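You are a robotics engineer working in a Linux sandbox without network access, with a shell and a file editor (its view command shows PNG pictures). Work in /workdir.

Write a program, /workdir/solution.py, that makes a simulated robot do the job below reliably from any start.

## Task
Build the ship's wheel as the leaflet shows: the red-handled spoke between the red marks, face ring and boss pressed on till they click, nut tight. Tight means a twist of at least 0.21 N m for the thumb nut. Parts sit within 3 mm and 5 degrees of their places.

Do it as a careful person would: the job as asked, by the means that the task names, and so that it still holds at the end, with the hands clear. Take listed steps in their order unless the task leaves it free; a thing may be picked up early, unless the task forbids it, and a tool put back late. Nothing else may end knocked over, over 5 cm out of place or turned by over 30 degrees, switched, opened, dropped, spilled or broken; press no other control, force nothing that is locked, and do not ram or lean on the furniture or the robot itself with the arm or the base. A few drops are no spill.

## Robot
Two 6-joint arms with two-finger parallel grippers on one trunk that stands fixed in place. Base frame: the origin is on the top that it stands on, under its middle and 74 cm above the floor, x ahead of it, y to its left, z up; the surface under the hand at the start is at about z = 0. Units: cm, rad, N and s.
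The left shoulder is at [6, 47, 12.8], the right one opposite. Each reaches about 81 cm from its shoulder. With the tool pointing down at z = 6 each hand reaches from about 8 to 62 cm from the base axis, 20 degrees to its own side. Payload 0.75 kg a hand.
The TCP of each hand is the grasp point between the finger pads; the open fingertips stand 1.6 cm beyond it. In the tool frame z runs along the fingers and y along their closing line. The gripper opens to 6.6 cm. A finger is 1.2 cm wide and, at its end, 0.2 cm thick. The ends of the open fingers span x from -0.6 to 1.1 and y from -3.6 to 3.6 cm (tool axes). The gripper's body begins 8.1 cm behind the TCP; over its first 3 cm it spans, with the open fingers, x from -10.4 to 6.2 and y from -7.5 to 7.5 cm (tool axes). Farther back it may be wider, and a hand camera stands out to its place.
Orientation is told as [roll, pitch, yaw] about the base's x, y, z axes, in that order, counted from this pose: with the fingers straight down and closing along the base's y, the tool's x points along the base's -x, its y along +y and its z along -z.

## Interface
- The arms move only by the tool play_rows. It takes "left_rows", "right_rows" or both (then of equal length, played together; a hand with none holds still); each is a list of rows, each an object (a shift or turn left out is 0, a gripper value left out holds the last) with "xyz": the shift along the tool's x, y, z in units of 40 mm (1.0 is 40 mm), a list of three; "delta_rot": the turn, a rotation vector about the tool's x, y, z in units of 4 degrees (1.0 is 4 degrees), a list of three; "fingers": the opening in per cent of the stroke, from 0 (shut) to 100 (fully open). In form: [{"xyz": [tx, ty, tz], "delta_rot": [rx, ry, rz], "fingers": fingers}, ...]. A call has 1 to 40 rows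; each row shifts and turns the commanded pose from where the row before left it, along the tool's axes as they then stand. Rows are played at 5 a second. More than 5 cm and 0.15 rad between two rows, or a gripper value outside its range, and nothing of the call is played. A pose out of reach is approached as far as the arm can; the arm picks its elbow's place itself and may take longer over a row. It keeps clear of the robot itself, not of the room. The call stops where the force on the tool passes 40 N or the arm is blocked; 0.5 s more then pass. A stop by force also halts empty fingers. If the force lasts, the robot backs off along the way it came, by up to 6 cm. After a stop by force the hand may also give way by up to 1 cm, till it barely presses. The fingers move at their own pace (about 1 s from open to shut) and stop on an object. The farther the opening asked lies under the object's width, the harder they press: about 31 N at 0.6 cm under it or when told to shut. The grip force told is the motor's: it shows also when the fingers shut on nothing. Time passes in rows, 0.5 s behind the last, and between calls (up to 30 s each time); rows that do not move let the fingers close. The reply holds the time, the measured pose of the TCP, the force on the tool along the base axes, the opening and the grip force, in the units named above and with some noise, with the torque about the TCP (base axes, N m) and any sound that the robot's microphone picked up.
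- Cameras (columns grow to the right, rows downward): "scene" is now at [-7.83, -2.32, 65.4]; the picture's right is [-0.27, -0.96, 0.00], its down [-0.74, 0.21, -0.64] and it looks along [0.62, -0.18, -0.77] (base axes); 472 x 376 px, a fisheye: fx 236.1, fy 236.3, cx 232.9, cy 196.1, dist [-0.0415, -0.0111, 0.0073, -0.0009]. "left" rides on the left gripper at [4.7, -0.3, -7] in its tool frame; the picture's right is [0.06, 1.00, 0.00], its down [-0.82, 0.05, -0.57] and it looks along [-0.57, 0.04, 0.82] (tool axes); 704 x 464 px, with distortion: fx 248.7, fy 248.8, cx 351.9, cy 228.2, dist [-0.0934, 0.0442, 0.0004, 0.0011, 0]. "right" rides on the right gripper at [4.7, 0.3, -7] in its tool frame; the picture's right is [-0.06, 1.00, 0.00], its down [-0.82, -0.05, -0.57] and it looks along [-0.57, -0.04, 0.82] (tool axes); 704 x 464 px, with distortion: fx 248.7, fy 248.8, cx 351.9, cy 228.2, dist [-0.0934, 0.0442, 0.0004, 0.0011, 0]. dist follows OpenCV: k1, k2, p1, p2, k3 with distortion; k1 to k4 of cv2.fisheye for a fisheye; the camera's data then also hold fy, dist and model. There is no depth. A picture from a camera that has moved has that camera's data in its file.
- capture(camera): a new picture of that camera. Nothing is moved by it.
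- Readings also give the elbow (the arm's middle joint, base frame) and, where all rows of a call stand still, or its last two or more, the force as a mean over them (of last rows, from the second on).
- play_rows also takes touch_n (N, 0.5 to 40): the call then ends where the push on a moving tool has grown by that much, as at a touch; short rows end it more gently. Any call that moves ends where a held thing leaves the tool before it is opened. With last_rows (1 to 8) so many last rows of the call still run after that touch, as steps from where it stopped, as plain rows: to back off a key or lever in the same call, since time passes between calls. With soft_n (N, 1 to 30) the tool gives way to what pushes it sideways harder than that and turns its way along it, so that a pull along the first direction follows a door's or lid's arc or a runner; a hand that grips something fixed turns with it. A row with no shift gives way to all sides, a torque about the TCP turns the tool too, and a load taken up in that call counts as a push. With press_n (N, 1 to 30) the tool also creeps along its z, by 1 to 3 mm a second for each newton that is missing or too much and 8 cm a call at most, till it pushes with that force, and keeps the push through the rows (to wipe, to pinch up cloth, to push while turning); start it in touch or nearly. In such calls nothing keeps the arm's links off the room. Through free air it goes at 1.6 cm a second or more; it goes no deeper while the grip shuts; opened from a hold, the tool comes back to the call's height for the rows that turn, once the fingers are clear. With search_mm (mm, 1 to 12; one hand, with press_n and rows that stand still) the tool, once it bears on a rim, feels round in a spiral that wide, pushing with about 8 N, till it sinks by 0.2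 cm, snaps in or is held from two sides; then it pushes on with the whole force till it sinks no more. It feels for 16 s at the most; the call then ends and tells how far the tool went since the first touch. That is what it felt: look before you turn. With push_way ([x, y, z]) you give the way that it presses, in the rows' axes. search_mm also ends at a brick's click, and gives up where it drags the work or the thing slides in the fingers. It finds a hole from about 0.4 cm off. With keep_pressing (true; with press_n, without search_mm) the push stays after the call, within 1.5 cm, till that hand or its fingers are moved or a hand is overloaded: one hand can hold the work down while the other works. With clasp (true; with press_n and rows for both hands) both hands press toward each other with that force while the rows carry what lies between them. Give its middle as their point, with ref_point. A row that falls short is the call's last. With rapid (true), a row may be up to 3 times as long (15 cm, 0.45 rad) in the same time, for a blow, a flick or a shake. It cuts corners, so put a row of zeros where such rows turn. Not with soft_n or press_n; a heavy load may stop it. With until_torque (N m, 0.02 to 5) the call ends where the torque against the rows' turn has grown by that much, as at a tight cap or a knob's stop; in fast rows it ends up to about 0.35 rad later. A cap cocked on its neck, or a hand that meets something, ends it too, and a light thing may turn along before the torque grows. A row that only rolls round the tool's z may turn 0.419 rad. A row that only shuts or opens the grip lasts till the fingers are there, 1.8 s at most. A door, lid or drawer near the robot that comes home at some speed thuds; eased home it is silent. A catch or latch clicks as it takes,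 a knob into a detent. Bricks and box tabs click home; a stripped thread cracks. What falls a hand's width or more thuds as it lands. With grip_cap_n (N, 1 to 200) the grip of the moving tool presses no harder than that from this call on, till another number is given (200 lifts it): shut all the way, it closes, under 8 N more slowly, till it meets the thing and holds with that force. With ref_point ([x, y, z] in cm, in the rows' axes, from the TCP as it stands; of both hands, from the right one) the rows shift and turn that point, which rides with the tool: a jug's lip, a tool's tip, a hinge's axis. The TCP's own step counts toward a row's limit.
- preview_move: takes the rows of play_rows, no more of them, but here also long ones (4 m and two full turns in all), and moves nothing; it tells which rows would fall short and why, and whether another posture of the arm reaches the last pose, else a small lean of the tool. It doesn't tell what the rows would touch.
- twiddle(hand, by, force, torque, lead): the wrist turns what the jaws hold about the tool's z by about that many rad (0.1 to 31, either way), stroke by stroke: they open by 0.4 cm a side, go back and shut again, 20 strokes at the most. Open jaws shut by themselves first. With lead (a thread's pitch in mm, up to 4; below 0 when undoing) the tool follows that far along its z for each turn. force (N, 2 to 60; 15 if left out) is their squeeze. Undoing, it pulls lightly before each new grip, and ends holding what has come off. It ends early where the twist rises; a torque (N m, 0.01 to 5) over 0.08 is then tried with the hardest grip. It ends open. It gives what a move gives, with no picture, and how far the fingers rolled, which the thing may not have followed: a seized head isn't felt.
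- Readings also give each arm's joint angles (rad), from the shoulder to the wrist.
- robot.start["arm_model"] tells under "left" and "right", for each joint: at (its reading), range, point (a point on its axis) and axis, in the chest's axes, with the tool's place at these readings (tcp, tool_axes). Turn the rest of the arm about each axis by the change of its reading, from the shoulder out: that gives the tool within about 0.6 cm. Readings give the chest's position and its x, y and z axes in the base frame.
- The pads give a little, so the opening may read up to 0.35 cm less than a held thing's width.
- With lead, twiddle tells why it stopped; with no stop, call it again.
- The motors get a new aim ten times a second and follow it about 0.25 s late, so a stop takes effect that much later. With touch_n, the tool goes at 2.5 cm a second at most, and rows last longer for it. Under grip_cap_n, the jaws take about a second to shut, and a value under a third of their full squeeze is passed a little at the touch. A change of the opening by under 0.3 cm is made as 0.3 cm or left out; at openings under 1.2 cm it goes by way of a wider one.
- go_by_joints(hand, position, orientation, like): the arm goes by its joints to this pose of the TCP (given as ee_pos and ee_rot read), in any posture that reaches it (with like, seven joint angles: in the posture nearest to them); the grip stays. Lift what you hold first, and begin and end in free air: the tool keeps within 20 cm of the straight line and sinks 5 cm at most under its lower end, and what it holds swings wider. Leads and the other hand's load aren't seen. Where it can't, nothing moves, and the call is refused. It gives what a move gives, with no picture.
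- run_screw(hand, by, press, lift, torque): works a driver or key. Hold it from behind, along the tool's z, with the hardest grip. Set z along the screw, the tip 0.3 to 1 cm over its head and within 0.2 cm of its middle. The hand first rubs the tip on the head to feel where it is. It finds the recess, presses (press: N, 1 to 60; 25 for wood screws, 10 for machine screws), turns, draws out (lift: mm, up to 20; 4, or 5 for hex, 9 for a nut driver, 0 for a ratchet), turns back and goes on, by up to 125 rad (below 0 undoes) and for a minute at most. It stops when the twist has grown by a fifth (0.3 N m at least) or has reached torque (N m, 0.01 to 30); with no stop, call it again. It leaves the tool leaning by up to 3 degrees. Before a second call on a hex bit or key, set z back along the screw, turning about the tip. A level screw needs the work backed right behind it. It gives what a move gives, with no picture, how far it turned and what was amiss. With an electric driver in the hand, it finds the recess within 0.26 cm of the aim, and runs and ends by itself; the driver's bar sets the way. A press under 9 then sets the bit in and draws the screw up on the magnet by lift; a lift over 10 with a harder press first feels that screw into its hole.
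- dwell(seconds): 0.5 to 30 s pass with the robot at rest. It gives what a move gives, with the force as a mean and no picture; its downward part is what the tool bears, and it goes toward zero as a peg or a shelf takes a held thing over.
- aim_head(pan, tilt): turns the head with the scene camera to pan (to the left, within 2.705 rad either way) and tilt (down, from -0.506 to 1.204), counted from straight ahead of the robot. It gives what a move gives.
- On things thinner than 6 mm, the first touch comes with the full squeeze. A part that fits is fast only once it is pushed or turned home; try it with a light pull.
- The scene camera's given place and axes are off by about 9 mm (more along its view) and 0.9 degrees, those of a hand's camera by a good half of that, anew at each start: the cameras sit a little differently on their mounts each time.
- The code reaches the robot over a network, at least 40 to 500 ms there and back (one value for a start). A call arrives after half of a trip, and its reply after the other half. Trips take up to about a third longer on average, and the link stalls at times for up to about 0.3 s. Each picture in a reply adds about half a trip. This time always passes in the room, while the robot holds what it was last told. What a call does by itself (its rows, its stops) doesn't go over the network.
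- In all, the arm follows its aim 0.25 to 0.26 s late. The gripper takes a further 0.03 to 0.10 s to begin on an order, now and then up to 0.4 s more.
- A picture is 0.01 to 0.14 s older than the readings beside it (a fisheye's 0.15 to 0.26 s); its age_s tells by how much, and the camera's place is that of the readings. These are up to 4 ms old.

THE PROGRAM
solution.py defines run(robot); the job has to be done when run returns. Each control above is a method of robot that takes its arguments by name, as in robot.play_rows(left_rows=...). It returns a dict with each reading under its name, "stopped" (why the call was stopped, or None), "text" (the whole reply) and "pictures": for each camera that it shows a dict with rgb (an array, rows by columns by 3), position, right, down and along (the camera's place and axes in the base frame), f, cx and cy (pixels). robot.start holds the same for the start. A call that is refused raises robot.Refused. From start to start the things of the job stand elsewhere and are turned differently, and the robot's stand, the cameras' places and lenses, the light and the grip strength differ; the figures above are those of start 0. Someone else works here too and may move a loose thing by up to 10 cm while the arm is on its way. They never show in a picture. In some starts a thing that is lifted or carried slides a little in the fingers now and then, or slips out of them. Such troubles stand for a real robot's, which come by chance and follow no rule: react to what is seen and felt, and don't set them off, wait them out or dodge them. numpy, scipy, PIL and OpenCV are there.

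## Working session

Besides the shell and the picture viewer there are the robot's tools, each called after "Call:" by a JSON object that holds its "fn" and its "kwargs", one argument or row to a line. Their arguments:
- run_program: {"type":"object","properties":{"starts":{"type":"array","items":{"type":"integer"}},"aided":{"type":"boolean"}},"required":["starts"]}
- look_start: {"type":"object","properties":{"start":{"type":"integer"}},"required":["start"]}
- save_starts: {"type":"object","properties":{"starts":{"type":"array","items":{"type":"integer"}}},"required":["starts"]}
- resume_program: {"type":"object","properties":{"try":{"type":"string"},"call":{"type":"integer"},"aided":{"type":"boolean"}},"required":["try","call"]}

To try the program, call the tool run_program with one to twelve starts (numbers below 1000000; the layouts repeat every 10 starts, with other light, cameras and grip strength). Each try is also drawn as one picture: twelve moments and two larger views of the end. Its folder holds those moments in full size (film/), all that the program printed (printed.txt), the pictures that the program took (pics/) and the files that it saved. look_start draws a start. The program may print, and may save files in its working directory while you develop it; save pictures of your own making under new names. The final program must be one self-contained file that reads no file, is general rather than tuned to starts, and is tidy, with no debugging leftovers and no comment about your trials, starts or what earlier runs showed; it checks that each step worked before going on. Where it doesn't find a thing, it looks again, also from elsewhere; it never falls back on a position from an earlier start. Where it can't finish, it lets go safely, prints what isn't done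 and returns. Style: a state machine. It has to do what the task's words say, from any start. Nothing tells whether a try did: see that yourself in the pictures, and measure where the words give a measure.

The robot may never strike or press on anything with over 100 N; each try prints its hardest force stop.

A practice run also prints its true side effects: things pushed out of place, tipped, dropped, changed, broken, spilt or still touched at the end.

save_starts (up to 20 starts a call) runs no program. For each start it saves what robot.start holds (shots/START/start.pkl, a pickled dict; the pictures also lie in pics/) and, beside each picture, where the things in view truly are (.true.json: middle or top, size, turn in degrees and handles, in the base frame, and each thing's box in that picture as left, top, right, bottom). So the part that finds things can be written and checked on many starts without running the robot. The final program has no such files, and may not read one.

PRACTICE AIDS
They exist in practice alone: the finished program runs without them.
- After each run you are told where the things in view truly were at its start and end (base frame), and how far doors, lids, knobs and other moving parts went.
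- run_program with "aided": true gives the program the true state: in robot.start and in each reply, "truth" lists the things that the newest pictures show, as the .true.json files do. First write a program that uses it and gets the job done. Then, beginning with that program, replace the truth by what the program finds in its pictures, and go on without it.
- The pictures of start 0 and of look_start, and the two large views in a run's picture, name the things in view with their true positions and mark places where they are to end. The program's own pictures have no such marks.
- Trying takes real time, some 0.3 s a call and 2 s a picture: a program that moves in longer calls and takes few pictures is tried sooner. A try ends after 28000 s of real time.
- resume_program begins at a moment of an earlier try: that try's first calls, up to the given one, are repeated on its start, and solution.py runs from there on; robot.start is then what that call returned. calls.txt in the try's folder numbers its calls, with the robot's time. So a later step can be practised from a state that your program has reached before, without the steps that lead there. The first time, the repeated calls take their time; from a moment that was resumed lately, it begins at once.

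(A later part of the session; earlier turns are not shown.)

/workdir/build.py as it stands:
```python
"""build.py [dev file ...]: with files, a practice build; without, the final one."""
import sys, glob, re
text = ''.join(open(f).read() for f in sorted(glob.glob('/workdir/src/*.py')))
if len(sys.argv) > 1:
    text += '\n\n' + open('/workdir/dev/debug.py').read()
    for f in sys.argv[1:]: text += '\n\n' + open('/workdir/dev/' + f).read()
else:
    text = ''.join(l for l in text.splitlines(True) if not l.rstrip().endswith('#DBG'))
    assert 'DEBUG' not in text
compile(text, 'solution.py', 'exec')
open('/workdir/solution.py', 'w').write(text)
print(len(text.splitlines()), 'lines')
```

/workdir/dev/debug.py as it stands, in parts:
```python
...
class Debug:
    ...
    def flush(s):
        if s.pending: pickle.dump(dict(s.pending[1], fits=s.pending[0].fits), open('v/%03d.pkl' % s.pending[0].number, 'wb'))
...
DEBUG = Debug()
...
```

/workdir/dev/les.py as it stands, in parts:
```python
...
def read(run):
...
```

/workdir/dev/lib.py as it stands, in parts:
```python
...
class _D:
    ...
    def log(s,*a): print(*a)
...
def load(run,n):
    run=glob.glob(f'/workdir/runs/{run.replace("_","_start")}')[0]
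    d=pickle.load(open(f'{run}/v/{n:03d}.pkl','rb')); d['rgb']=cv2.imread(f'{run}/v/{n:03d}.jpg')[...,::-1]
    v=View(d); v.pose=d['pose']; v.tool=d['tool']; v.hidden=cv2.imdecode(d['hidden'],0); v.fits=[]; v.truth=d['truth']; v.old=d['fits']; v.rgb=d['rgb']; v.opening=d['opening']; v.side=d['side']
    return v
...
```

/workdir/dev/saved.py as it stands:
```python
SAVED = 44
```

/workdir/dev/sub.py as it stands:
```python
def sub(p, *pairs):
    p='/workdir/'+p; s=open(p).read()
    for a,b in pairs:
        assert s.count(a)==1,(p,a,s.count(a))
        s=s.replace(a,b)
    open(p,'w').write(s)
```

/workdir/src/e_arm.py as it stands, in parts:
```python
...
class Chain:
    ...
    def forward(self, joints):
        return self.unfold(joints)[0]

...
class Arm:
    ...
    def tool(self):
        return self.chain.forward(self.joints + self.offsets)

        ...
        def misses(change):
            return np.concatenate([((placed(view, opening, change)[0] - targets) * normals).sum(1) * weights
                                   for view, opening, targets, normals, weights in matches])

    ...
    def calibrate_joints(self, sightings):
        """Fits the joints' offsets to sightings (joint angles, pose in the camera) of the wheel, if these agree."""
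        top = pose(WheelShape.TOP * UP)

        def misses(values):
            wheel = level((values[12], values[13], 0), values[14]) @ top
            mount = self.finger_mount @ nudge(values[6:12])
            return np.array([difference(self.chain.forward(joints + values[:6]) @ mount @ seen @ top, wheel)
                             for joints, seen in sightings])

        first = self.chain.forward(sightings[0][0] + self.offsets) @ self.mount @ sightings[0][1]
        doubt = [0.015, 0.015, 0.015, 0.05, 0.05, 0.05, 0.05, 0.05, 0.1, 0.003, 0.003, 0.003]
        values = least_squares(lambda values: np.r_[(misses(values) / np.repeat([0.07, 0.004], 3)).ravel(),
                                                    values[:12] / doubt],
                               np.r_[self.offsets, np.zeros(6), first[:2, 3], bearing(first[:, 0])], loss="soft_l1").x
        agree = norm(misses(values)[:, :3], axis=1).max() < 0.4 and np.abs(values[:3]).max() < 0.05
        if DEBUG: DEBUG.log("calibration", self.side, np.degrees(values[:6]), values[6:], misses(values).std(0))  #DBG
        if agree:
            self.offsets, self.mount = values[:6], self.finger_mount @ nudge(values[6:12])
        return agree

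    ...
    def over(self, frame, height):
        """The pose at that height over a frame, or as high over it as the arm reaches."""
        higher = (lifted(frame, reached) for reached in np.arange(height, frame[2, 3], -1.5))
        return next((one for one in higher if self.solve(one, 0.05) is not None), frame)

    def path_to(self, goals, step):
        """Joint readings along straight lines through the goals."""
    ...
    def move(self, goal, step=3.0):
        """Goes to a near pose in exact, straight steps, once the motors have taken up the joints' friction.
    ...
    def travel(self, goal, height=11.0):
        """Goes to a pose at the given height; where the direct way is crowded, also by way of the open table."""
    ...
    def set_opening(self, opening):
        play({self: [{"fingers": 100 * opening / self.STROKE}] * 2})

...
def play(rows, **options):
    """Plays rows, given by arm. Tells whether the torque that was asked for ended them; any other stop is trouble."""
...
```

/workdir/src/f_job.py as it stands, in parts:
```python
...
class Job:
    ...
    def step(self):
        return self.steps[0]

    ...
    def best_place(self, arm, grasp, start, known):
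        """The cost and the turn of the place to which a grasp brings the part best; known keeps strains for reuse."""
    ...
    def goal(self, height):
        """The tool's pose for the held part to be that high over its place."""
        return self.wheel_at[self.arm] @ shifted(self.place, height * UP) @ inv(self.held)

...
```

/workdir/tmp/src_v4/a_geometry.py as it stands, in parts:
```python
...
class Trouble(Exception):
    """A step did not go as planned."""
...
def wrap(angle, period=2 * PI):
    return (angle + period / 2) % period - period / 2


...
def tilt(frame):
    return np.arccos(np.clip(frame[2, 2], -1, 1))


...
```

```bash
cd /workdir && export OMP_NUM_THREADS=1; sed -n 14,34p runs/029_start53/log.txt | cut -c1-200;  python3 - <<'E'
exec(open('/workdir/dev/lib.py').read())
for n in (10,11,12,15,16,17):
    v=load('029_53',n)
    print(n,[(f[1][:3,3].round(2).tolist(),round(f[3].mean(),2),round(np.degrees(tilt(f[1])),1)) for f in v.old][-3:])
import re
W=[]
for f in glob.glob('/workdir/runs/02[3-9]*/log.txt'):
    for l in open(f):
        m=re.search(r'calibration (\w+) \[.*?\] \[.*?\] \[(.*?)\]',l)
        if m: W.append((np.array(m[2].split(),float)[2],f[14:25],m[1]))
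print(sorted(W)[-24:])
E
```

```text
[59 92 v10] calibration left [-0.     0.303  0.223 -2.324  1.754  0.555] [-0.    -0.     0.002 -0.     0.     0.    24.009  0.645 -2.273] [0. 0. 0. 0. 0. 0.]
[59 92 v10] sighting left 0.849 [24.009  0.644  0.001]
[64 101 v11] calibration left [-0.006  0.005  0.366 -2.128  1.987 -0.465] [-0.005 -0.011 -0.016 -0.003 -0.001 -0.    23.86   0.681 -2.291] [0.007 0.015 0.219 0.006 0.003 0.001]
[64 101 v11] sighting left 0.883 [23.868  0.688 -0.194]
[70 109 v12] calibration left [-0.007  0.111 -0.137 -2.092  2.328 -0.994] [ 0.01  -0.023 -0.031 -0.003  0.     0.    23.841  0.69  -2.299] [0.02  0.03  0.214 0.005 0.002 0.002]
[70 109 v12] !! TROUBLE the sightings of the wheel don't agree
[71 109 v12]    truth [([24.2, 0.2, 3.1], 138.0, 0)]
[71 109 v12] == recover red-handled spoke 12 left
[76 117 v12] == find_wheel red-handled spoke 12 left
[85 131 v12] == calibrate red-handled spoke 12 left
[94 146 v15] calibration left [-0.    -0.042  0.036 -1.725  1.81   0.51 ] [ 0.     0.    -0.002 -0.     0.     0.    23.696  0.451 -2.275] [0. 0. 0. 0. 0. 0.]
[94 146 v15] sighting left 0.844 [23.695  0.45  -0.001]
[99 154 v16] calibration left [ 0.     0.335 -0.106 -1.903  1.979 -0.499] [-0.029  0.001 -0.024  0.001 -0.003 -0.001 23.723  0.432 -2.291] [0.03  0.029 0.172 0.002 0.001 0.002]
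[99 154 v16] sighting left 0.871 [23.754  0.39   0.1  ]
[105 162 v17] calibration left [ 0.005  0.49  -0.778 -1.951  2.424 -0.874] [-0.01  -0.001 -0.026  0.001 -0.001 -0.001 23.763  0.489 -2.296] [0.04  0.064 0.159 0.003 0.001 0.003]
[105 162 v17] sighting left 0.824 [23.755  0.542 -0.043]
[112 174 v18] calibration left [ 0.004  0.376 -0.502 -2.058  2.327 -1.009] [-0.003 -0.014 -0.046  0.    -0.001 -0.001 23.819  0.576 -2.297] [0.05  0.062 0.145 0.003 0.002 0.002]
[112 174 v18] sighting left 0.827 [23.853  0.568  0.017]
[121 186 v19] calibration left [ 0.004  0.274 -0.32  -2.115  2.306 -1.25 ] [-0.001 -0.013 -0.041 -0.    -0.001 -0.001 23.828  0.646 -2.302] [0.044 0.065 0.135 0.003 0.001 0.002]
[121 186 v19] sighting left 0.887 [23.84   0.636  0.007]
[121 186 v19] == find_part red-handled spoke 12 left
10 [([23.21, -1.29, 0.55], np.float64(0.5), np.float64(3.4)), ([23.21, -1.29, 0.54], np.float64(0.8), np.float64(3.4)), ([23.21, -1.29, 0.54], np.float64(0.85), np.float64(3.4))]
11 [([24.07, 0.63, -0.43], np.float64(0.59), np.float64(1.1)), ([24.07, 0.63, -0.43], np.float64(0.57), np.float64(1.1)), ([24.07, 0.63, -0.43], np.float64(0.88), np.float64(0.9))]
12 [([23.79, 0.83, -0.22], np.float64(0.76), np.float64(0.3)), ([23.79, 0.83, -0.21], np.float64(0.49), np.float64(0.3)), ([23.79, 0.83, -0.21], np.float64(0.83), np.float64(0.2))]
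15 [([23.22, -1.22, 0.14], np.float64(0.8), np.float64(2.6)), ([23.22, -1.22, 0.14], np.float64(0.52), np.float64(2.5)), ([23.22, -1.22, 0.14], np.float64(0.84), np.float64(2.6))]
16 [([23.85, 0.24, 0.33], np.float64(0.8), np.float64(0.8)), ([23.85, 0.24, 0.33], np.float64(0.57), np.float64(0.8)), ([23.85, 0.24, 0.33], np.float64(0.87), np.float64(0.8))]
17 [([23.67, 0.68, -0.25], np.float64(0.75), np.float64(0.2)), ([23.67, 0.68, -0.25], np.float64(0.5), np.float64(0.1)), ([23.67, 0.68, -0.25], np.float64(0.82), np.float64(0.2))]
[(np.float64(0.08), '026_start47', 'left'), (np.float64(0.08), '029_start57', 'right'), (np.float64(0.085), '026_start38', 'left'), (np.float64(0.086), '029_start51', 'right'), (np.float64(0.088), '029_start57', 'right'), (np.float64(0.089), '026_start47', 'left'), (np.float64(0.089), '029_start57', 'right'), (np.float64(0.09), '029_start51', 'right'), (np.float64(0.094), '026_start38', 'left'), (np.float64(0.097), '029_start51', 'right'), (np.float64(0.109), '029_start58', 'left'), (np.float64(0.112), '029_start58', 'left'), (np.float64(0.115), '029_start58', 'left'), (np.float64(0.133), '029_start58', 'left'), (np.float64(0.135), '029_start53', 'left'), (np.float64(0.142), '025_start38', 'left'), (np.float64(0.143), '025_start38', 'left'), (np.float64(0.144), '025_start38', 'left'), (np.float64(0.145), '029_start53', 'left'), (np.float64(0.159), '029_start53', 'left'), (np.float64(0.168), '025_start38', 'left'), (np.float64(0.172), '029_start53', 'left'), (np.float64(0.214), '029_start53', 'left'), (np.float64(0.219), '029_start53', 'left')]
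```

```bash
cd /workdir && python3 - <<'E'
exec(open('/workdir/dev/sub.py').read())
sub('src/e_arm.py',('agree = norm(misses(values)[:, :3], axis=1).max() < 0.4 and np.abs(values[:3]).max() < 0.05','agree = (np.abs(misses(values)[:, :3]) < [0.4, 0.4, 0.9]).all() and np.abs(values[:3]).max() < 0.05'))
E
for f in runs/0[12]*/log.txt; do awk -v r=${f:5:11} '/\] == /{s=$5" "$6" "$7; if($5=="carry")t0=$2} /TROUBLE.*(left the tool|not in the fingers)/{print r, $1,$2,$3, s, "since carry", $2-t0, ($0~/left the tool/?"left":"felt")}' $f; done; echo; python3 - <<'E'
import glob,re,numpy as np
# slides in the fingers: changes of the held pose
for f in sorted(glob.glob('/workdir/runs/02[3-9]*/log.txt')):
    part='';out=[]
    for l in open(f):
        m=re.search(r'== carry (\S+)',l)
        if m: part=m[1]; first=True
        m=re.search(r'v(\d+)\] held (\S+) \d+ \[(.*?)\]',l)
        if m and part not in('boss',) and float(m[2])>.55:
            x=np.array(m[3].split(),float)
            if first and (np.abs(x[:3]).max()>4 or np.abs(x[3:]).max()>4): out.append((part,m[1],x.tolist()))
            first=False
    if out: print(f[14:25],out)
E
```

```text
015_start33 [335 684 v109] carry face ring since carry 11 left
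024_start36 [662 715 v108] carry face ring since carry 10 left
026_start47 [708 997 v98] carry thumb nut since carry 1 left
026_start47 [755 1067 v102] carry thumb nut since carry 3 left

023_start20 [('red-handled', '54', [2.4, 0.0, 6.5, -0.0, 3.1, 0.2]), ('spoke', '122', [-0.4, -0.1, 5.3, -0.2, 1.4, -0.1]), ('spoke', '132', [-2.8, -0.0, 4.7, -0.2, 1.6, 0.1])]
024_start20 [('red-handled', '54', [2.0, 0.1, 6.4, -0.3, 2.8, 0.2]), ('spoke', '104', [4.1, -0.1, 4.3, 0.0, -1.7, 0.3]), ('spoke', '115', [3.9, -0.0, 4.4, 0.0, -1.2, 0.3]), ('spoke', '126', [3.9, -0.0, 4.3, 0.0, -1.0, 0.3]), ('spoke', '141', [3.3, -0.1, 4.6, -0.2, -1.9, 0.5]), ('spoke', '171', [3.3, 0.1, 8.5, -0.1, 2.0, 0.1])]
024_start36 [('red-handled', '29', [0.7, 0.1, 0.3, -0.3, -8.2, -0.1])]
024_start37 [('spoke', '63', [-0.6, 0.2, -0.8, -0.1, 5.5, 0.1])]
025_start20 [('spoke', '66', [0.7, -0.1, 4.7, -0.0, 3.4, 0.3])]
026_start44 [('spoke', '23', [0.5, 0.0, -0.8, 0.0, 4.2, 0.1]), ('spoke', '30', [0.3, 0.0, -0.0, 0.0, 5.1, 0.1])]
026_start45 [('spoke', '23', [-1.0, 0.0, 0.4, 0.2, 4.6, 0.3])]
028_start44 [('face', '86', [2.2, 2.1, -11.0, -0.1, -2.8, -0.2])]
029_start50 [('spoke', '51', [0.3, -0.8, -0.6, -0.1, -4.1, 0.9])]
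029_start57 [('spoke', '45', [-0.3, 0.0, -0.9, -0.1, 4.2, 0.0])]
```

```bash
cd /workdir && cat > dev/drops.py <<'E'
class Dropper(Job):
    def __init__(s, robot):
        super().__init__(robot)
        s.rng = np.random.default_rng(int(abs(robot.start['left_ee_pos'][0] * 1e4 + robot.start['pictures']['scene']['f'] * 1e3)))
        s.todo = [s.steps[k] for k in s.rng.choice(8, SPOKES, replace=False)] + [x for x, p in zip(s.steps[8:], CHANCES) if s.rng.random() < p]
    def carry(s):
        if s.step in s.todo:
            s.todo.remove(s.step); arm = s.arm
            s.place = s.best_place(arm, inv(s.held), arm.tool, {})[1]
            share = s.rng.choice([0, s.rng.uniform(.1, .9), s.rng.uniform(.1, .9), 1])
            end = s.goal(5); start = arm.over(arm.tool, s.rng.uniform(6, 11) if share == 0 else 11)
            if share == 0: arm.move(start)
            elif share == 1: arm.travel(end)
            else:
                p = arm.path_to([start, arm.over(end, 11)], 3); arm.travel(arm.chain.forward(p[2 + int(share * (len(p) - 3))] + arm.offsets))
            play({arm: [{'fingers': 100 * min(6.6, s.step.width + .7) / 6.6}] * 2})
            arm.set_opening(0)
            print('DROP', s.part.name, round(share, 2), arm.tool[:3, 3].round(1)); DEBUG.log('DROP', s.part.name, share, arm.tool[:3, 3])
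            raise Trouble('dropped')
        return super().carry()
def run(robot):
    job = Dropper(DEBUG.wrap(robot))
    try: job.run()
    finally: DEBUG.flush()
E
echo "SPOKES, CHANCES = 2, (.6, .7, .7, 1)" > dev/saved.py; python3 build.py saved.py drops.py
```

```text
1784 lines
```

Call:
{"fn": "run_program", "kwargs": {
  "starts": [50,51,52,53,54,55],
  "aided": true
}}

```text
start 50: the program ran to its end; ended at 1022 s after 828 calls; force stops 0; side effects: none; picture: runs/030_start50/film.png
truly, at the start (base frame, cm): wheel back middle [21.1, -0.9, 3.1], turned 152.0 degrees; red handled spoke middle [30.1, 30.9, 2.3], turned -87.0 degrees; spoke middle [30.3, 27.1, 2.3], turned -87.0 degrees; spoke middle [30.5, 23.3, 2.3], turned -87.0 degrees; spoke middle [29.2, 49.8, 2.3], turned -87.0 degrees; spoke middle [29.4, 46.1, 2.3], turned -87.0 degrees; spoke middle [29.5, 42.3, 2.3], turned -87.0 degrees; spoke middle [29.7, 38.5, 2.3], turned -87.0 degrees; spoke middle [29.9, 34.7, 2.3], turned -87.0 degrees; hub plate middle [28.6, -31.7, 1.4], turned -88.0 degrees; face ring middle [27.1, -30.9, 2.2], turned 16.0 degrees; thumb nut middle [33.8, -47.0, 1.4], turned -88.0 degrees; red boss middle [24.9, -49.0, 1.8], turned 179.0 degrees; wheel parts board middle [28.8, -35.7, 0.8], turned -88.0 degrees; leaflet middle [55.0, -2.3, 13.3], turned -91.0 degrees; wheel parts board middle [29.3, 36.6, 1.3], turned -87.0 degrees
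truly, at the end (base frame, cm): wheel back middle [21.1, -0.9, 3.1], turned 152.0 degrees; red handled spoke middle [17.4, -7.9, 2.6], turned 152.0 degrees; spoke middle [14.3, 2.8, 2.6], turned -118.0 degrees; spoke middle [13.6, -3.1, 2.6], turned 106.0 degrees; spoke middle [28.6, 1.3, 2.6], turned -74.0 degrees; spoke middle [23.4, -8.4, 2.6], turned -163.0 degrees; spoke middle [28.0, -4.7, 2.6], turned -118.0 degrees; spoke middle [24.9, 6.1, 2.6], turned -28.0 degrees; spoke middle [18.9, 6.7, 2.6], turned 16.0 degrees; hub plate middle [28.6, -31.7, 1.4], turned -88.0 degrees; face ring middle [21.2, -0.6, 4.9], turned -26.0 degrees; thumb nut middle [33.8, -47.0, 1.4], turned -88.0 degrees; red boss middle [24.9, -49.0, 1.8], turned 179.0 degrees; wheel parts board middle [28.8, -35.7, 0.8], turned -88.0 degrees; wheel parts board middle [29.3, 36.5, 1.3], turned -87.0 degrees; leaflet middle [55.0, -2.3, 13.3], turned -91.0 degrees
DROP red-handled spoke 1.0 [18.3 -5.7  8.5]
Setback with the red-handled spoke: dropped.
DROP spoke 0.83 [18.1  5.9 11. ]
Setback with the spoke: dropped.
DROP face ring 1.0 [20.7 -9.   9.7]
Setback with the face ring: dropped.
Setback with the face ring: the wheel is not where it was.
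Setback with the face ring: the wheel is not where it was.
Setback with the face ring: the wheel is not where it was.
Setback with the face ring: the wheel is not where it was.
Setback with the face ring: the wheel is not where it was.
Setback with the face ring: the wheel is not where it was.
Setback with the face ring: the wheel is not where it was.
Setback with the face ring: the wheel is not where it was.
Setback with the face ring: the wheel is not where it was.
Setback with the face ring: the wheel is not where it was.
Setback with the face ring: the wheel is not where it was.
Not done: face ring, hub plate, thumb nut, boss.

start 51: the program ran to its end; ended at 1628 s after 1045 calls; force stops 0; side effects: none; picture: runs/030_start51/film.png
truly, at the start (base frame, cm): wheel back middle [24.8, 1.0, 3.1], turned 76.0 degrees; red handled spoke middle [37.0, 30.9, 2.3], turned -91.0 degrees; spoke middle [37.0, 27.1, 2.3], turned -91.0 degrees; spoke middle [36.9, 23.3, 2.3], turned -91.0 degrees; spoke middle [37.4, 49.9, 2.3], turned -91.0 degrees; spoke middle [37.3, 46.1, 2.3], turned -91.0 degrees; spoke middle [37.3, 42.3, 2.3], turned -91.0 degrees; spoke middle [37.2, 38.5, 2.3], turned -91.0 degrees; spoke middle [37.1, 34.7, 2.3], turned -91.0 degrees; hub plate middle [31.7, -29.7, 1.4], turned -92.0 degrees; face ring middle [31.7, -29.7, 2.2], turned -92.0 degrees; thumb nut middle [35.6, -46.4, 1.4], turned 76.0 degrees; red boss middle [28.2, -45.6, 1.8], turned -32.0 degrees; leaflet middle [58.9, -8.4, 13.3], turned -86.0 degrees; wheel parts board middle [31.6, -33.7, 0.8], turned -92.0 degrees; wheel parts board middle [36.6, 36.7, 1.3], turned -91.0 degrees
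truly, at the end (base frame, cm): wheel back middle [24.8, 0.9, 3.1], turned 76.0 degrees; red handled spoke middle [17.1, 2.8, 2.6], turned 77.0 degrees; spoke middle [26.7, 8.6, 2.6], turned -14.0 degrees; spoke middle [20.8, 7.6, 2.6], turned 31.0 degrees; spoke middle [31.5, 5.1, 2.6], turned 121.0 degrees; spoke middle [18.0, -3.2, 2.6], turned 121.0 degrees; spoke middle [23.0, -6.7, 2.6], turned 166.0 degrees; spoke middle [28.8, -5.8, 2.6], turned -148.0 degrees; spoke middle [32.4, -0.9, 2.6], turned -103.0 degrees; hub plate middle [24.8, 0.8, 3.9], turned -63.0 degrees; face ring middle [24.8, 0.9, 4.0], turned -104.0 degrees; thumb nut middle [24.8, 0.9, 4.8], turned 76.0 degrees; red boss middle [24.8, 0.9, 6.3], turned -48.0 degrees; wheel parts board middle [31.6, -33.7, 0.8], turned -92.0 degrees; wheel parts board middle [36.6, 36.7, 1.3], turned -91.0 degrees; leaflet middle [58.9, -8.4, 13.3], turned -86.0 degrees
truly, parts that move: left small pail handle turns from 0 (shut) to 266 (open) degrees: -0 at the start, -0 to -0 on the way, -0 at the end
DROP spoke 1.0 [26.5 -4.2  8.1]
Setback with the spoke: dropped.
DROP spoke 0.52 [31.4 26.6 11. ]
Setback with the spoke: dropped.
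DROP hub plate 0.55 [ 28.8 -12.4  10.9]
Setback with the hub plate: dropped.
DROP thumb nut 1.0 [25.4  1.4 10.6]
Setback with the thumb nut: dropped.
DROP boss 1.0 [25.4  1.4 12.6]
Setback with the boss: dropped.
The wheel is built.

start 52: the program ran to its end; ended at 1382 s after 1122 calls; force stops 0; side effects: none; picture: runs/030_start52/film.png
truly, at the start (base frame, cm): wheel back middle [29.7, 1.7, 3.1], turned -31.0 degrees; red handled spoke middle [35.9, 30.9, 2.3], turned -93.0 degrees; spoke middle [35.7, 27.1, 2.3], turned -93.0 degrees; spoke middle [35.5, 23.3, 2.3], turned -93.0 degrees; spoke middle [36.9, 49.9, 2.3], turned -93.0 degrees; spoke middle [36.7, 46.1, 2.3], turned -93.0 degrees; spoke middle [36.5, 42.3, 2.3], turned -93.0 degrees; spoke middle [36.3, 38.5, 2.3], turned -93.0 degrees; spoke middle [36.1, 34.7, 2.3], turned -93.0 degrees; hub plate middle [29.5, -29.3, 1.4], turned -76.0 degrees; face ring middle [29.5, -29.3, 2.2], turned -76.0 degrees; thumb nut middle [37.7, -43.3, 1.4], turned -76.0 degrees; red boss middle [29.0, -45.5, 1.8], turned -76.0 degrees; wheel parts board middle [30.5, -33.2, 0.8], turned -76.0 degrees; leaflet middle [60.4, 3.5, 13.3], turned -91.0 degrees; wheel parts board middle [35.6, 36.7, 1.3], turned -93.0 degrees
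truly, at the end (base frame, cm): wheel back middle [29.7, 1.7, 3.1], turned -31.0 degrees; red handled spoke middle [33.7, 8.4, 2.6], turned -31.0 degrees; spoke middle [37.3, 3.6, 2.6], turned -76.0 degrees; spoke middle [36.4, -2.4, 2.6], turned -121.0 degrees; spoke middle [31.6, -5.9, 2.6], turned -166.0 degrees; spoke middle [27.8, 9.3, 2.6], turned 14.0 degrees; spoke middle [22.1, -0.2, 2.6], turned 104.0 degrees; spoke middle [23.0, 5.7, 2.6], turned -121.0 degrees; spoke middle [25.6, -5.0, 2.6], turned 149.0 degrees; hub plate middle [29.7, 1.6, 3.9], turned -78.0 degrees; face ring middle [29.7, 1.7, 4.0], turned -121.0 degrees; thumb nut middle [29.7, 1.7, 4.8], turned -87.0 degrees; red boss middle [29.7, 1.7, 6.3], turned -56.0 degrees; wheel parts board middle [30.5, -33.2, 0.8], turned -76.0 degrees; wheel parts board middle [35.6, 36.6, 1.3], turned -93.0 degrees
truly, parts that move: left small pail handle turns from 0 (shut) to 266 (open) degrees: -0 at the start, -0 to -0 on the way, -0 at the end
DROP spoke 0.37 [31.  26.6 11. ]
Setback with the spoke: dropped.
DROP spoke 1.0 [31.7 -3.   8.1]
Setback with the spoke: dropped.
DROP hub plate 0.33 [ 29.9 -20.5  10.9]
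Setback with the hub plate: dropped.
Setback with the hub plate: something is in the way of the fingers.
Setback with the hub plate: something is in the way of the fingers.
DROP thumb nut 1.0 [29.9  1.9 10.7]
Setback with the thumb nut: dropped.
DROP boss 0.0 [ 29.9 -45.    6.9]
Setback with the boss: dropped.
The wheel is built.

start 53: the program ran to its end; ended at 2015 s after 1202 calls; force stops 0; side effects: none; picture: runs/030_start53/film.png
truly, at the start (base frame, cm): wheel back middle [24.2, 0.2, 3.1], turned 138.0 degrees; red handled spoke middle [34.7, 27.6, 2.3], turned -81.0 degrees; spoke middle [35.2, 23.8, 2.3], turned -81.0 degrees; spoke middle [35.8, 20.0, 2.3], turned -81.0 degrees; spoke middle [31.8, 46.3, 2.3], turned -81.0 degrees; spoke middle [32.4, 42.6, 2.3], turned -81.0 degrees; spoke middle [33.0, 38.8, 2.3], turned -81.0 degrees; spoke middle [33.5, 35.1, 2.3], turned -81.0 degrees; spoke middle [34.1, 31.3, 2.3], turned -81.0 degrees; hub plate middle [20.1, -49.1, 1.4], turned 93.0 degrees; face ring middle [30.7, -27.6, 2.2], turned 91.0 degrees; thumb nut middle [35.2, -46.1, 1.4], turned -92.0 degrees; red boss middle [26.2, -45.8, 1.8], turned -92.0 degrees; wheel parts board middle [31.1, -34.5, 0.8], turned -92.0 degrees; leaflet middle [61.2, 8.3, 13.3], turned -91.0 degrees; wheel parts board middle [33.3, 33.2, 1.3], turned -81.0 degrees
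truly, at the end (base frame, cm): wheel back middle [24.2, 0.2, 3.1], turned 138.0 degrees; red handled spoke middle [19.0, -5.6, 2.6], turned 138.0 degrees; spoke middle [18.3, 5.4, 2.6], turned 49.0 degrees; spoke middle [16.3, -0.3, 2.6], turned 94.0 degrees; spoke middle [24.7, -7.6, 2.6], turned -177.0 degrees; spoke middle [30.2, -5.1, 3.0], turned -137.0 degrees; spoke middle [29.4, 6.2, 2.6], turned -42.0 degrees; spoke middle [23.8, 8.2, 2.6], turned 3.0 degrees; spoke middle [32.1, 0.7, 2.6], turned -87.0 degrees; hub plate middle [20.1, -49.1, 1.4], turned 93.0 degrees; face ring middle [26.5, -9.1, 3.3], turned 60.0 degrees; thumb nut middle [35.2, -46.1, 1.4], turned -92.0 degrees; red boss middle [26.2, -45.8, 1.8], turned -92.0 degrees; wheel parts board middle [33.3, 33.2, 1.3], turned -81.0 degrees; wheel parts board middle [31.1, -34.5, 0.8], turned -92.0 degrees; leaflet middle [61.2, 8.3, 13.3], turned -91.0 degrees
DROP spoke 0.78 [25.5  9.4 10.9]
Setback with the spoke: dropped.
DROP spoke 0.0 [30.1 38.8 10.9]
Setback with the spoke: dropped.
DROP face ring 0.71 [ 26.1 -17.3  11. ]
Setback with the face ring: dropped.
Setback with the red-handled spoke: it has left its slot.
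Setback with the red-handled spoke: it is not where it was.
Setback with the red-handled spoke: it is not where it was.
Setback with the red-handled spoke: it can't be found.
Setback with the red-handled spoke: it is not where it was.
Setback with the red-handled spoke: it is not where it was.
Setback with the red-handled spoke: it is not where it was.
Setback with the red-handled spoke: it is not where it was.
Setback with the red-handled spoke: it can't be found.
Setback with the red-handled spoke: it is not where it was.
Setback with the red-handled spoke: it is not where it was.
Setback with the red-handled spoke: it is not where it was.
Not done: red-handled spoke, spoke, face ring, hub plate, thumb nut, boss.

start 54: the program ran to its end; ended at 2156 s after 1702 calls; force stops 0; side effects: none; picture: runs/030_start54/film.png
truly, at the start (base frame, cm): wheel back middle [25.2, 8.2, 3.1], turned 86.0 degrees; red handled spoke middle [30.3, 31.1, 2.3], turned -90.0 degrees; spoke middle [30.3, 27.3, 2.3], turned -90.0 degrees; spoke middle [30.3, 23.5, 2.3], turned -90.0 degrees; spoke middle [30.4, 50.1, 2.3], turned -90.0 degrees; spoke middle [30.4, 46.3, 2.3], turned -90.0 degrees; spoke middle [30.4, 42.5, 2.3], turned -90.0 degrees; spoke middle [30.3, 38.7, 2.3], turned -90.0 degrees; spoke middle [30.3, 34.9, 2.3], turned -90.0 degrees; hub plate middle [32.1, -21.4, 1.4], turned -82.0 degrees; face ring middle [32.1, -21.4, 2.2], turned -82.0 degrees; thumb nut middle [39.6, -38.9, 1.4], turned 140.0 degrees; red boss middle [32.0, -38.7, 1.8], turned 98.0 degrees; wheel parts board middle [32.7, -25.3, 0.8], turned -82.0 degrees; wheel parts board middle [29.8, 36.9, 1.3], turned -90.0 degrees; leaflet middle [60.3, 5.8,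 13.3], turned -93.0 degrees
truly, at the end (base frame, cm): wheel back middle [25.1, 8.2, 3.1], turned 86.0 degrees; red handled spoke middle [17.3, 8.8, 2.6], turned 86.0 degrees; spoke middle [19.9, 14.2, 2.6], turned 41.0 degrees; spoke middle [31.1, 13.3, 2.6], turned -49.0 degrees; spoke middle [32.9, 7.6, 2.6], turned -94.0 degrees; spoke middle [19.2, 3.1, 2.6], turned 131.0 degrees; spoke middle [24.5, 0.4, 2.6], turned -5.0 degrees; spoke middle [30.3, 2.2, 2.6], turned -140.0 degrees; spoke middle [25.7, 16.1, 2.6], turned 176.0 degrees; hub plate middle [25.2, 8.2, 3.9], turned -83.0 degrees; face ring middle [25.1, 8.2, 4.0], turned -4.0 degrees; thumb nut middle [25.1, 8.2, 4.8], turned 104.0 degrees; red boss middle [26.8, -3.6, 0.9], turned 133.0 degrees; wheel parts board middle [29.8, 36.9, 1.3], turned -90.0 degrees; wheel parts board middle [32.7, -25.3, 0.8], turned -82.0 degrees
DROP spoke 1.0 [29.6  4.6  8.2]
Setback with the spoke: dropped.
DROP spoke 0.5 [27.5 24.7 11. ]
Setback with the spoke: dropped.
DROP face ring 0.3 [ 34.2 -20.3  10.9]
Setback with the face ring: dropped.
Setback with the spoke: it has left its slot.
Setback with the face ring: something is in the way of the fingers.
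DROP thumb nut 0.71 [28.  -5.6 11. ]
Setback with the thumb nut: dropped.
Setback with the thumb nut: something is in the way of the fingers.
DROP boss 0.76 [27.  -3.1 12.1]
Setback with the boss: dropped.
Setback with the boss: something is in the way of the fingers.
Setback with the boss: something is in the way of the fingers.
Setback with the boss: something is in the way of the fingers.
Setback with the boss: something is in the way of the fingers.
Setback with the boss: something is in the way of the fingers.
Setback with the boss: something is in the way of the fingers.
Setback with the boss: something is in the way of the fingers.
Setback with the boss: something is in the way of the fingers.
Setback with the boss: it is not where it was.
Setback with the boss: something is in the way of the fingers.
Setback with the boss: something is in the way of the fingers.
Not done: boss.

start 55: the program ran to its end; ended at 1591 s after 1331 calls; force stops 4, the hardest at 49 N; side effects: none; picture: runs/030_start55/film.png
truly, at the start (base frame, cm): wheel back middle [29.9, -0.3, 3.1], turned 161.0 degrees; red handled spoke middle [35.7, 29.0, 2.3], turned -98.0 degrees; spoke middle [35.2, 25.3, 2.3], turned -98.0 degrees; spoke middle [34.7, 21.5, 2.3], turned -98.0 degrees; spoke middle [38.2, 47.9, 2.3], turned -98.0 degrees; spoke middle [37.7, 44.1, 2.3], turned -98.0 degrees; spoke middle [37.2, 40.3, 2.3], turned -98.0 degrees; spoke middle [36.7, 36.6, 2.3], turned -98.0 degrees; spoke middle [36.2, 32.8, 2.3], turned -98.0 degrees; hub plate middle [41.1, -17.8, 1.2], turned 7.0 degrees; face ring middle [28.1, -32.5, 2.2], turned -178.0 degrees; thumb nut middle [34.6, -45.0, 1.4], turned -86.0 degrees; red boss middle [25.6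, -45.6, 1.8], turned -86.0 degrees; wheel parts board middle [29.4, -33.8, 0.8], turned -86.0 degrees; wheel parts board middle [35.9, 34.9, 1.3], turned -98.0 degrees; leaflet middle [61.0, 1.5, 13.3], turned -90.0 degrees
truly, at the end (base frame, cm): wheel back middle [30.0, -0.2, 3.1], turned 161.0 degrees; red handled spoke middle [27.3, -7.6, 2.6], turned 161.0 degrees; spoke middle [22.6, 2.5, 2.6], turned 70.0 degrees; spoke middle [26.6, 7.0, 2.6], turned 26.0 degrees; spoke middle [22.9, -3.6, 2.6], turned 116.0 degrees; spoke middle [33.3, -7.3, 2.7], turned 26.0 degrees; spoke middle [37.3, -2.9, 2.6], turned -110.0 degrees; spoke middle [37.1, 3.2, 2.6], turned -64.0 degrees; spoke middle [32.6, 7.3, 2.6], turned -19.0 degrees; hub plate middle [29.9, -0.3, 3.9], turned -86.0 degrees; face ring middle [30.0, -0.2, 4.0], turned 71.0 degrees; thumb nut middle [31.6, -12.1, 0.5], turned -73.0 degrees; red boss middle [25.6, -45.6, 1.8], turned -86.0 degrees; wheel parts board middle [29.4, -33.8, 0.8], turned -86.0 degrees; wheel parts board middle [35.9, 34.8, 1.3], turned -98.0 degrees
DROP red-handled spoke 0.66 [30.4  9.2 10.8]
Setback with the red-handled spoke: dropped.
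DROP spoke 0.63 [28.4 11.4 10.8]
Setback with the spoke: dropped.
DROP face ring 0.0 [ 31.8 -39.8   9.1]
Setback with the face ring: dropped.
DROP thumb nut 0.79 [ 31.1 -11.7  11.1]
Setback with the thumb nut: dropped.
Setback with the thumb nut: something is in the way of the fingers.
Setback with the thumb nut: something is in the way of the fingers.
Setback with the thumb nut: a move was stopped: stopped (right hand): the force on the tool passed its limit at 49 N (the readings are from after the stop); the commanded pose is now the measured one.
Setback with the thumb nut: a move was stopped: stopped (right hand): the force on the tool passed its limit at 45 N (the readings are from after the stop); the commanded pose is now the measured one.
Setback with the thumb nut: something is in the way of the fingers.
Setback with the thumb nut: something is in the way of the fingers.
Setback with the thumb nut: something is in the way of the fingers.
Setback with the thumb nut: a move was stopped: stopped (right hand): the force on the tool passed its limit at 49 N (the readings are from after the stop); the commanded pose is now the measured one.
Setback with the thumb nut: a move was stopped: stopped (right hand): the force on the tool passed its limit at 46 N (the readings are from after the stop); the commanded pose is now the measured one.
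Setback with the thumb nut: something is in the way of the fingers.
Setback with the thumb nut: something is in the way of the fingers.
Not done: thumb nut, boss.
```

```bash
cd /workdir; ls; wc -l src/*.py dev/*.py; cat build.py; cat dev/full.py dev/saved.py dev/drops.py
```

```text
build.py
dev
pics
runs
shots
solution.py
src
start0
tmp
   122 src/a_geometry.py
   240 src/b_view.py
   152 src/c_models.py
   217 src/d_parts.py
   322 src/e_arm.py
   641 src/f_job.py
    40 dev/base0.py
    46 dev/base1.py
    40 dev/basefit.py
    15 dev/bench_find.py
    20 dev/bias.py
    37 dev/bossfit.py
    12 dev/bossfit2.py
     6 dev/bshow.py
    22 dev/col1.py
    86 dev/core.py
    59 dev/debug.py
    24 dev/drops.py
    26 dev/e1.py
    18 dev/e2.py
    32 dev/e3.py
    26 dev/e4.py
    64 dev/ffit.py
     4 dev/full.py
    19 dev/kerr.py
    20 dev/kerr2.py
    34 dev/kin.py
    63 dev/lathe.py
    36 dev/lathe2.py
    45 dev/lathe3.py
    38 dev/lathe4.py
    26 dev/les.py
    47 dev/lib.py
    11 dev/mnt.py
    52 dev/models.py
    12 dev/mont.py
    18 dev/moved.py
    22 dev/reach1.py
    15 dev/reach2.py
     4 dev/reach3.py
    10 dev/resume.py
    16 dev/sag.py
     1 dev/saved.py
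    20 dev/show.py
    15 dev/st.py
     6 dev/sub.py
    18 dev/w107.py
    37 dev/wba.py
   105 dev/wfit.py
    22 dev/x1.py
    89 dev/x2.py
    64 dev/x3.py
    24 dev/x4.py
     4 dev/x5.py
   112 dev/x6.py
    30 dev/y1.py
    16 dev/y1a.py
    26 dev/y2.py
    17 dev/y3.py
    25 dev/y4.py
    29 dev/y5.py
    22 dev/y5a.py
    17 dev/y5b.py
  3458 total
"""build.py [dev file ...]: with files, a practice build; without, the final one."""
import sys, glob, re
text = ''.join(open(f).read() for f in sorted(glob.glob('/workdir/src/*.py')))
if len(sys.argv) > 1:
    text += '\n\n' + open('/workdir/dev/debug.py').read()
    for f in sys.argv[1:]: text += '\n\n' + open('/workdir/dev/' + f).read()
else:
    text = ''.join(l for l in text.splitlines(True) if not l.rstrip().endswith('#DBG'))
    assert 'DEBUG' not in text
compile(text, 'solution.py', 'exec')
open('/workdir/solution.py', 'w').write(text)
print(len(text.splitlines()), 'lines')
def run(robot):
    job = Job(DEBUG.wrap(robot))
    try: job.run()
    finally: DEBUG.flush()
SPOKES, CHANCES = 2, (.6, .7, .7, 1)
class Dropper(Job):
    def __init__(s, robot):
        super().__init__(robot)
        s.rng = np.random.default_rng(int(abs(robot.start['left_ee_pos'][0] * 1e4 + robot.start['pictures']['scene']['f'] * 1e3)))
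        s.todo = [s.steps[k] for k in s.rng.choice(8, SPOKES, replace=False)] + [x for x, p in zip(s.steps[8:], CHANCES) if s.rng.random() < p]
    def carry(s):
        if s.step in s.todo:
            s.todo.remove(s.step); arm = s.arm
            s.place = s.best_place(arm, inv(s.held), arm.tool, {})[1]
            share = s.rng.choice([0, s.rng.uniform(.1, .9), s.rng.uniform(.1, .9), 1])
            end = s.goal(5); start = arm.over(arm.tool, s.rng.uniform(6, 11) if share == 0 else 11)
            if share == 0: arm.move(start)
            elif share == 1: arm.travel(end)
            else:
                p = arm.path_to([start, arm.over(end, 11)], 3); arm.travel(arm.chain.forward(p[2 + int(share * (len(p) - 3))] + arm.offsets))
            play({arm: [{'fingers': 100 * min(6.6, s.step.width + .7) / 6.6}] * 2})
            arm.set_opening(0)
            print('DROP', s.part.name, round(share, 2), arm.tool[:3, 3].round(1)); DEBUG.log('DROP', s.part.name, share, arm.tool[:3, 3])
            raise Trouble('dropped')
        return super().carry()
def run(robot):
    job = Dropper(DEBUG.wrap(robot))
    try: job.run()
    finally: DEBUG.flush()
```

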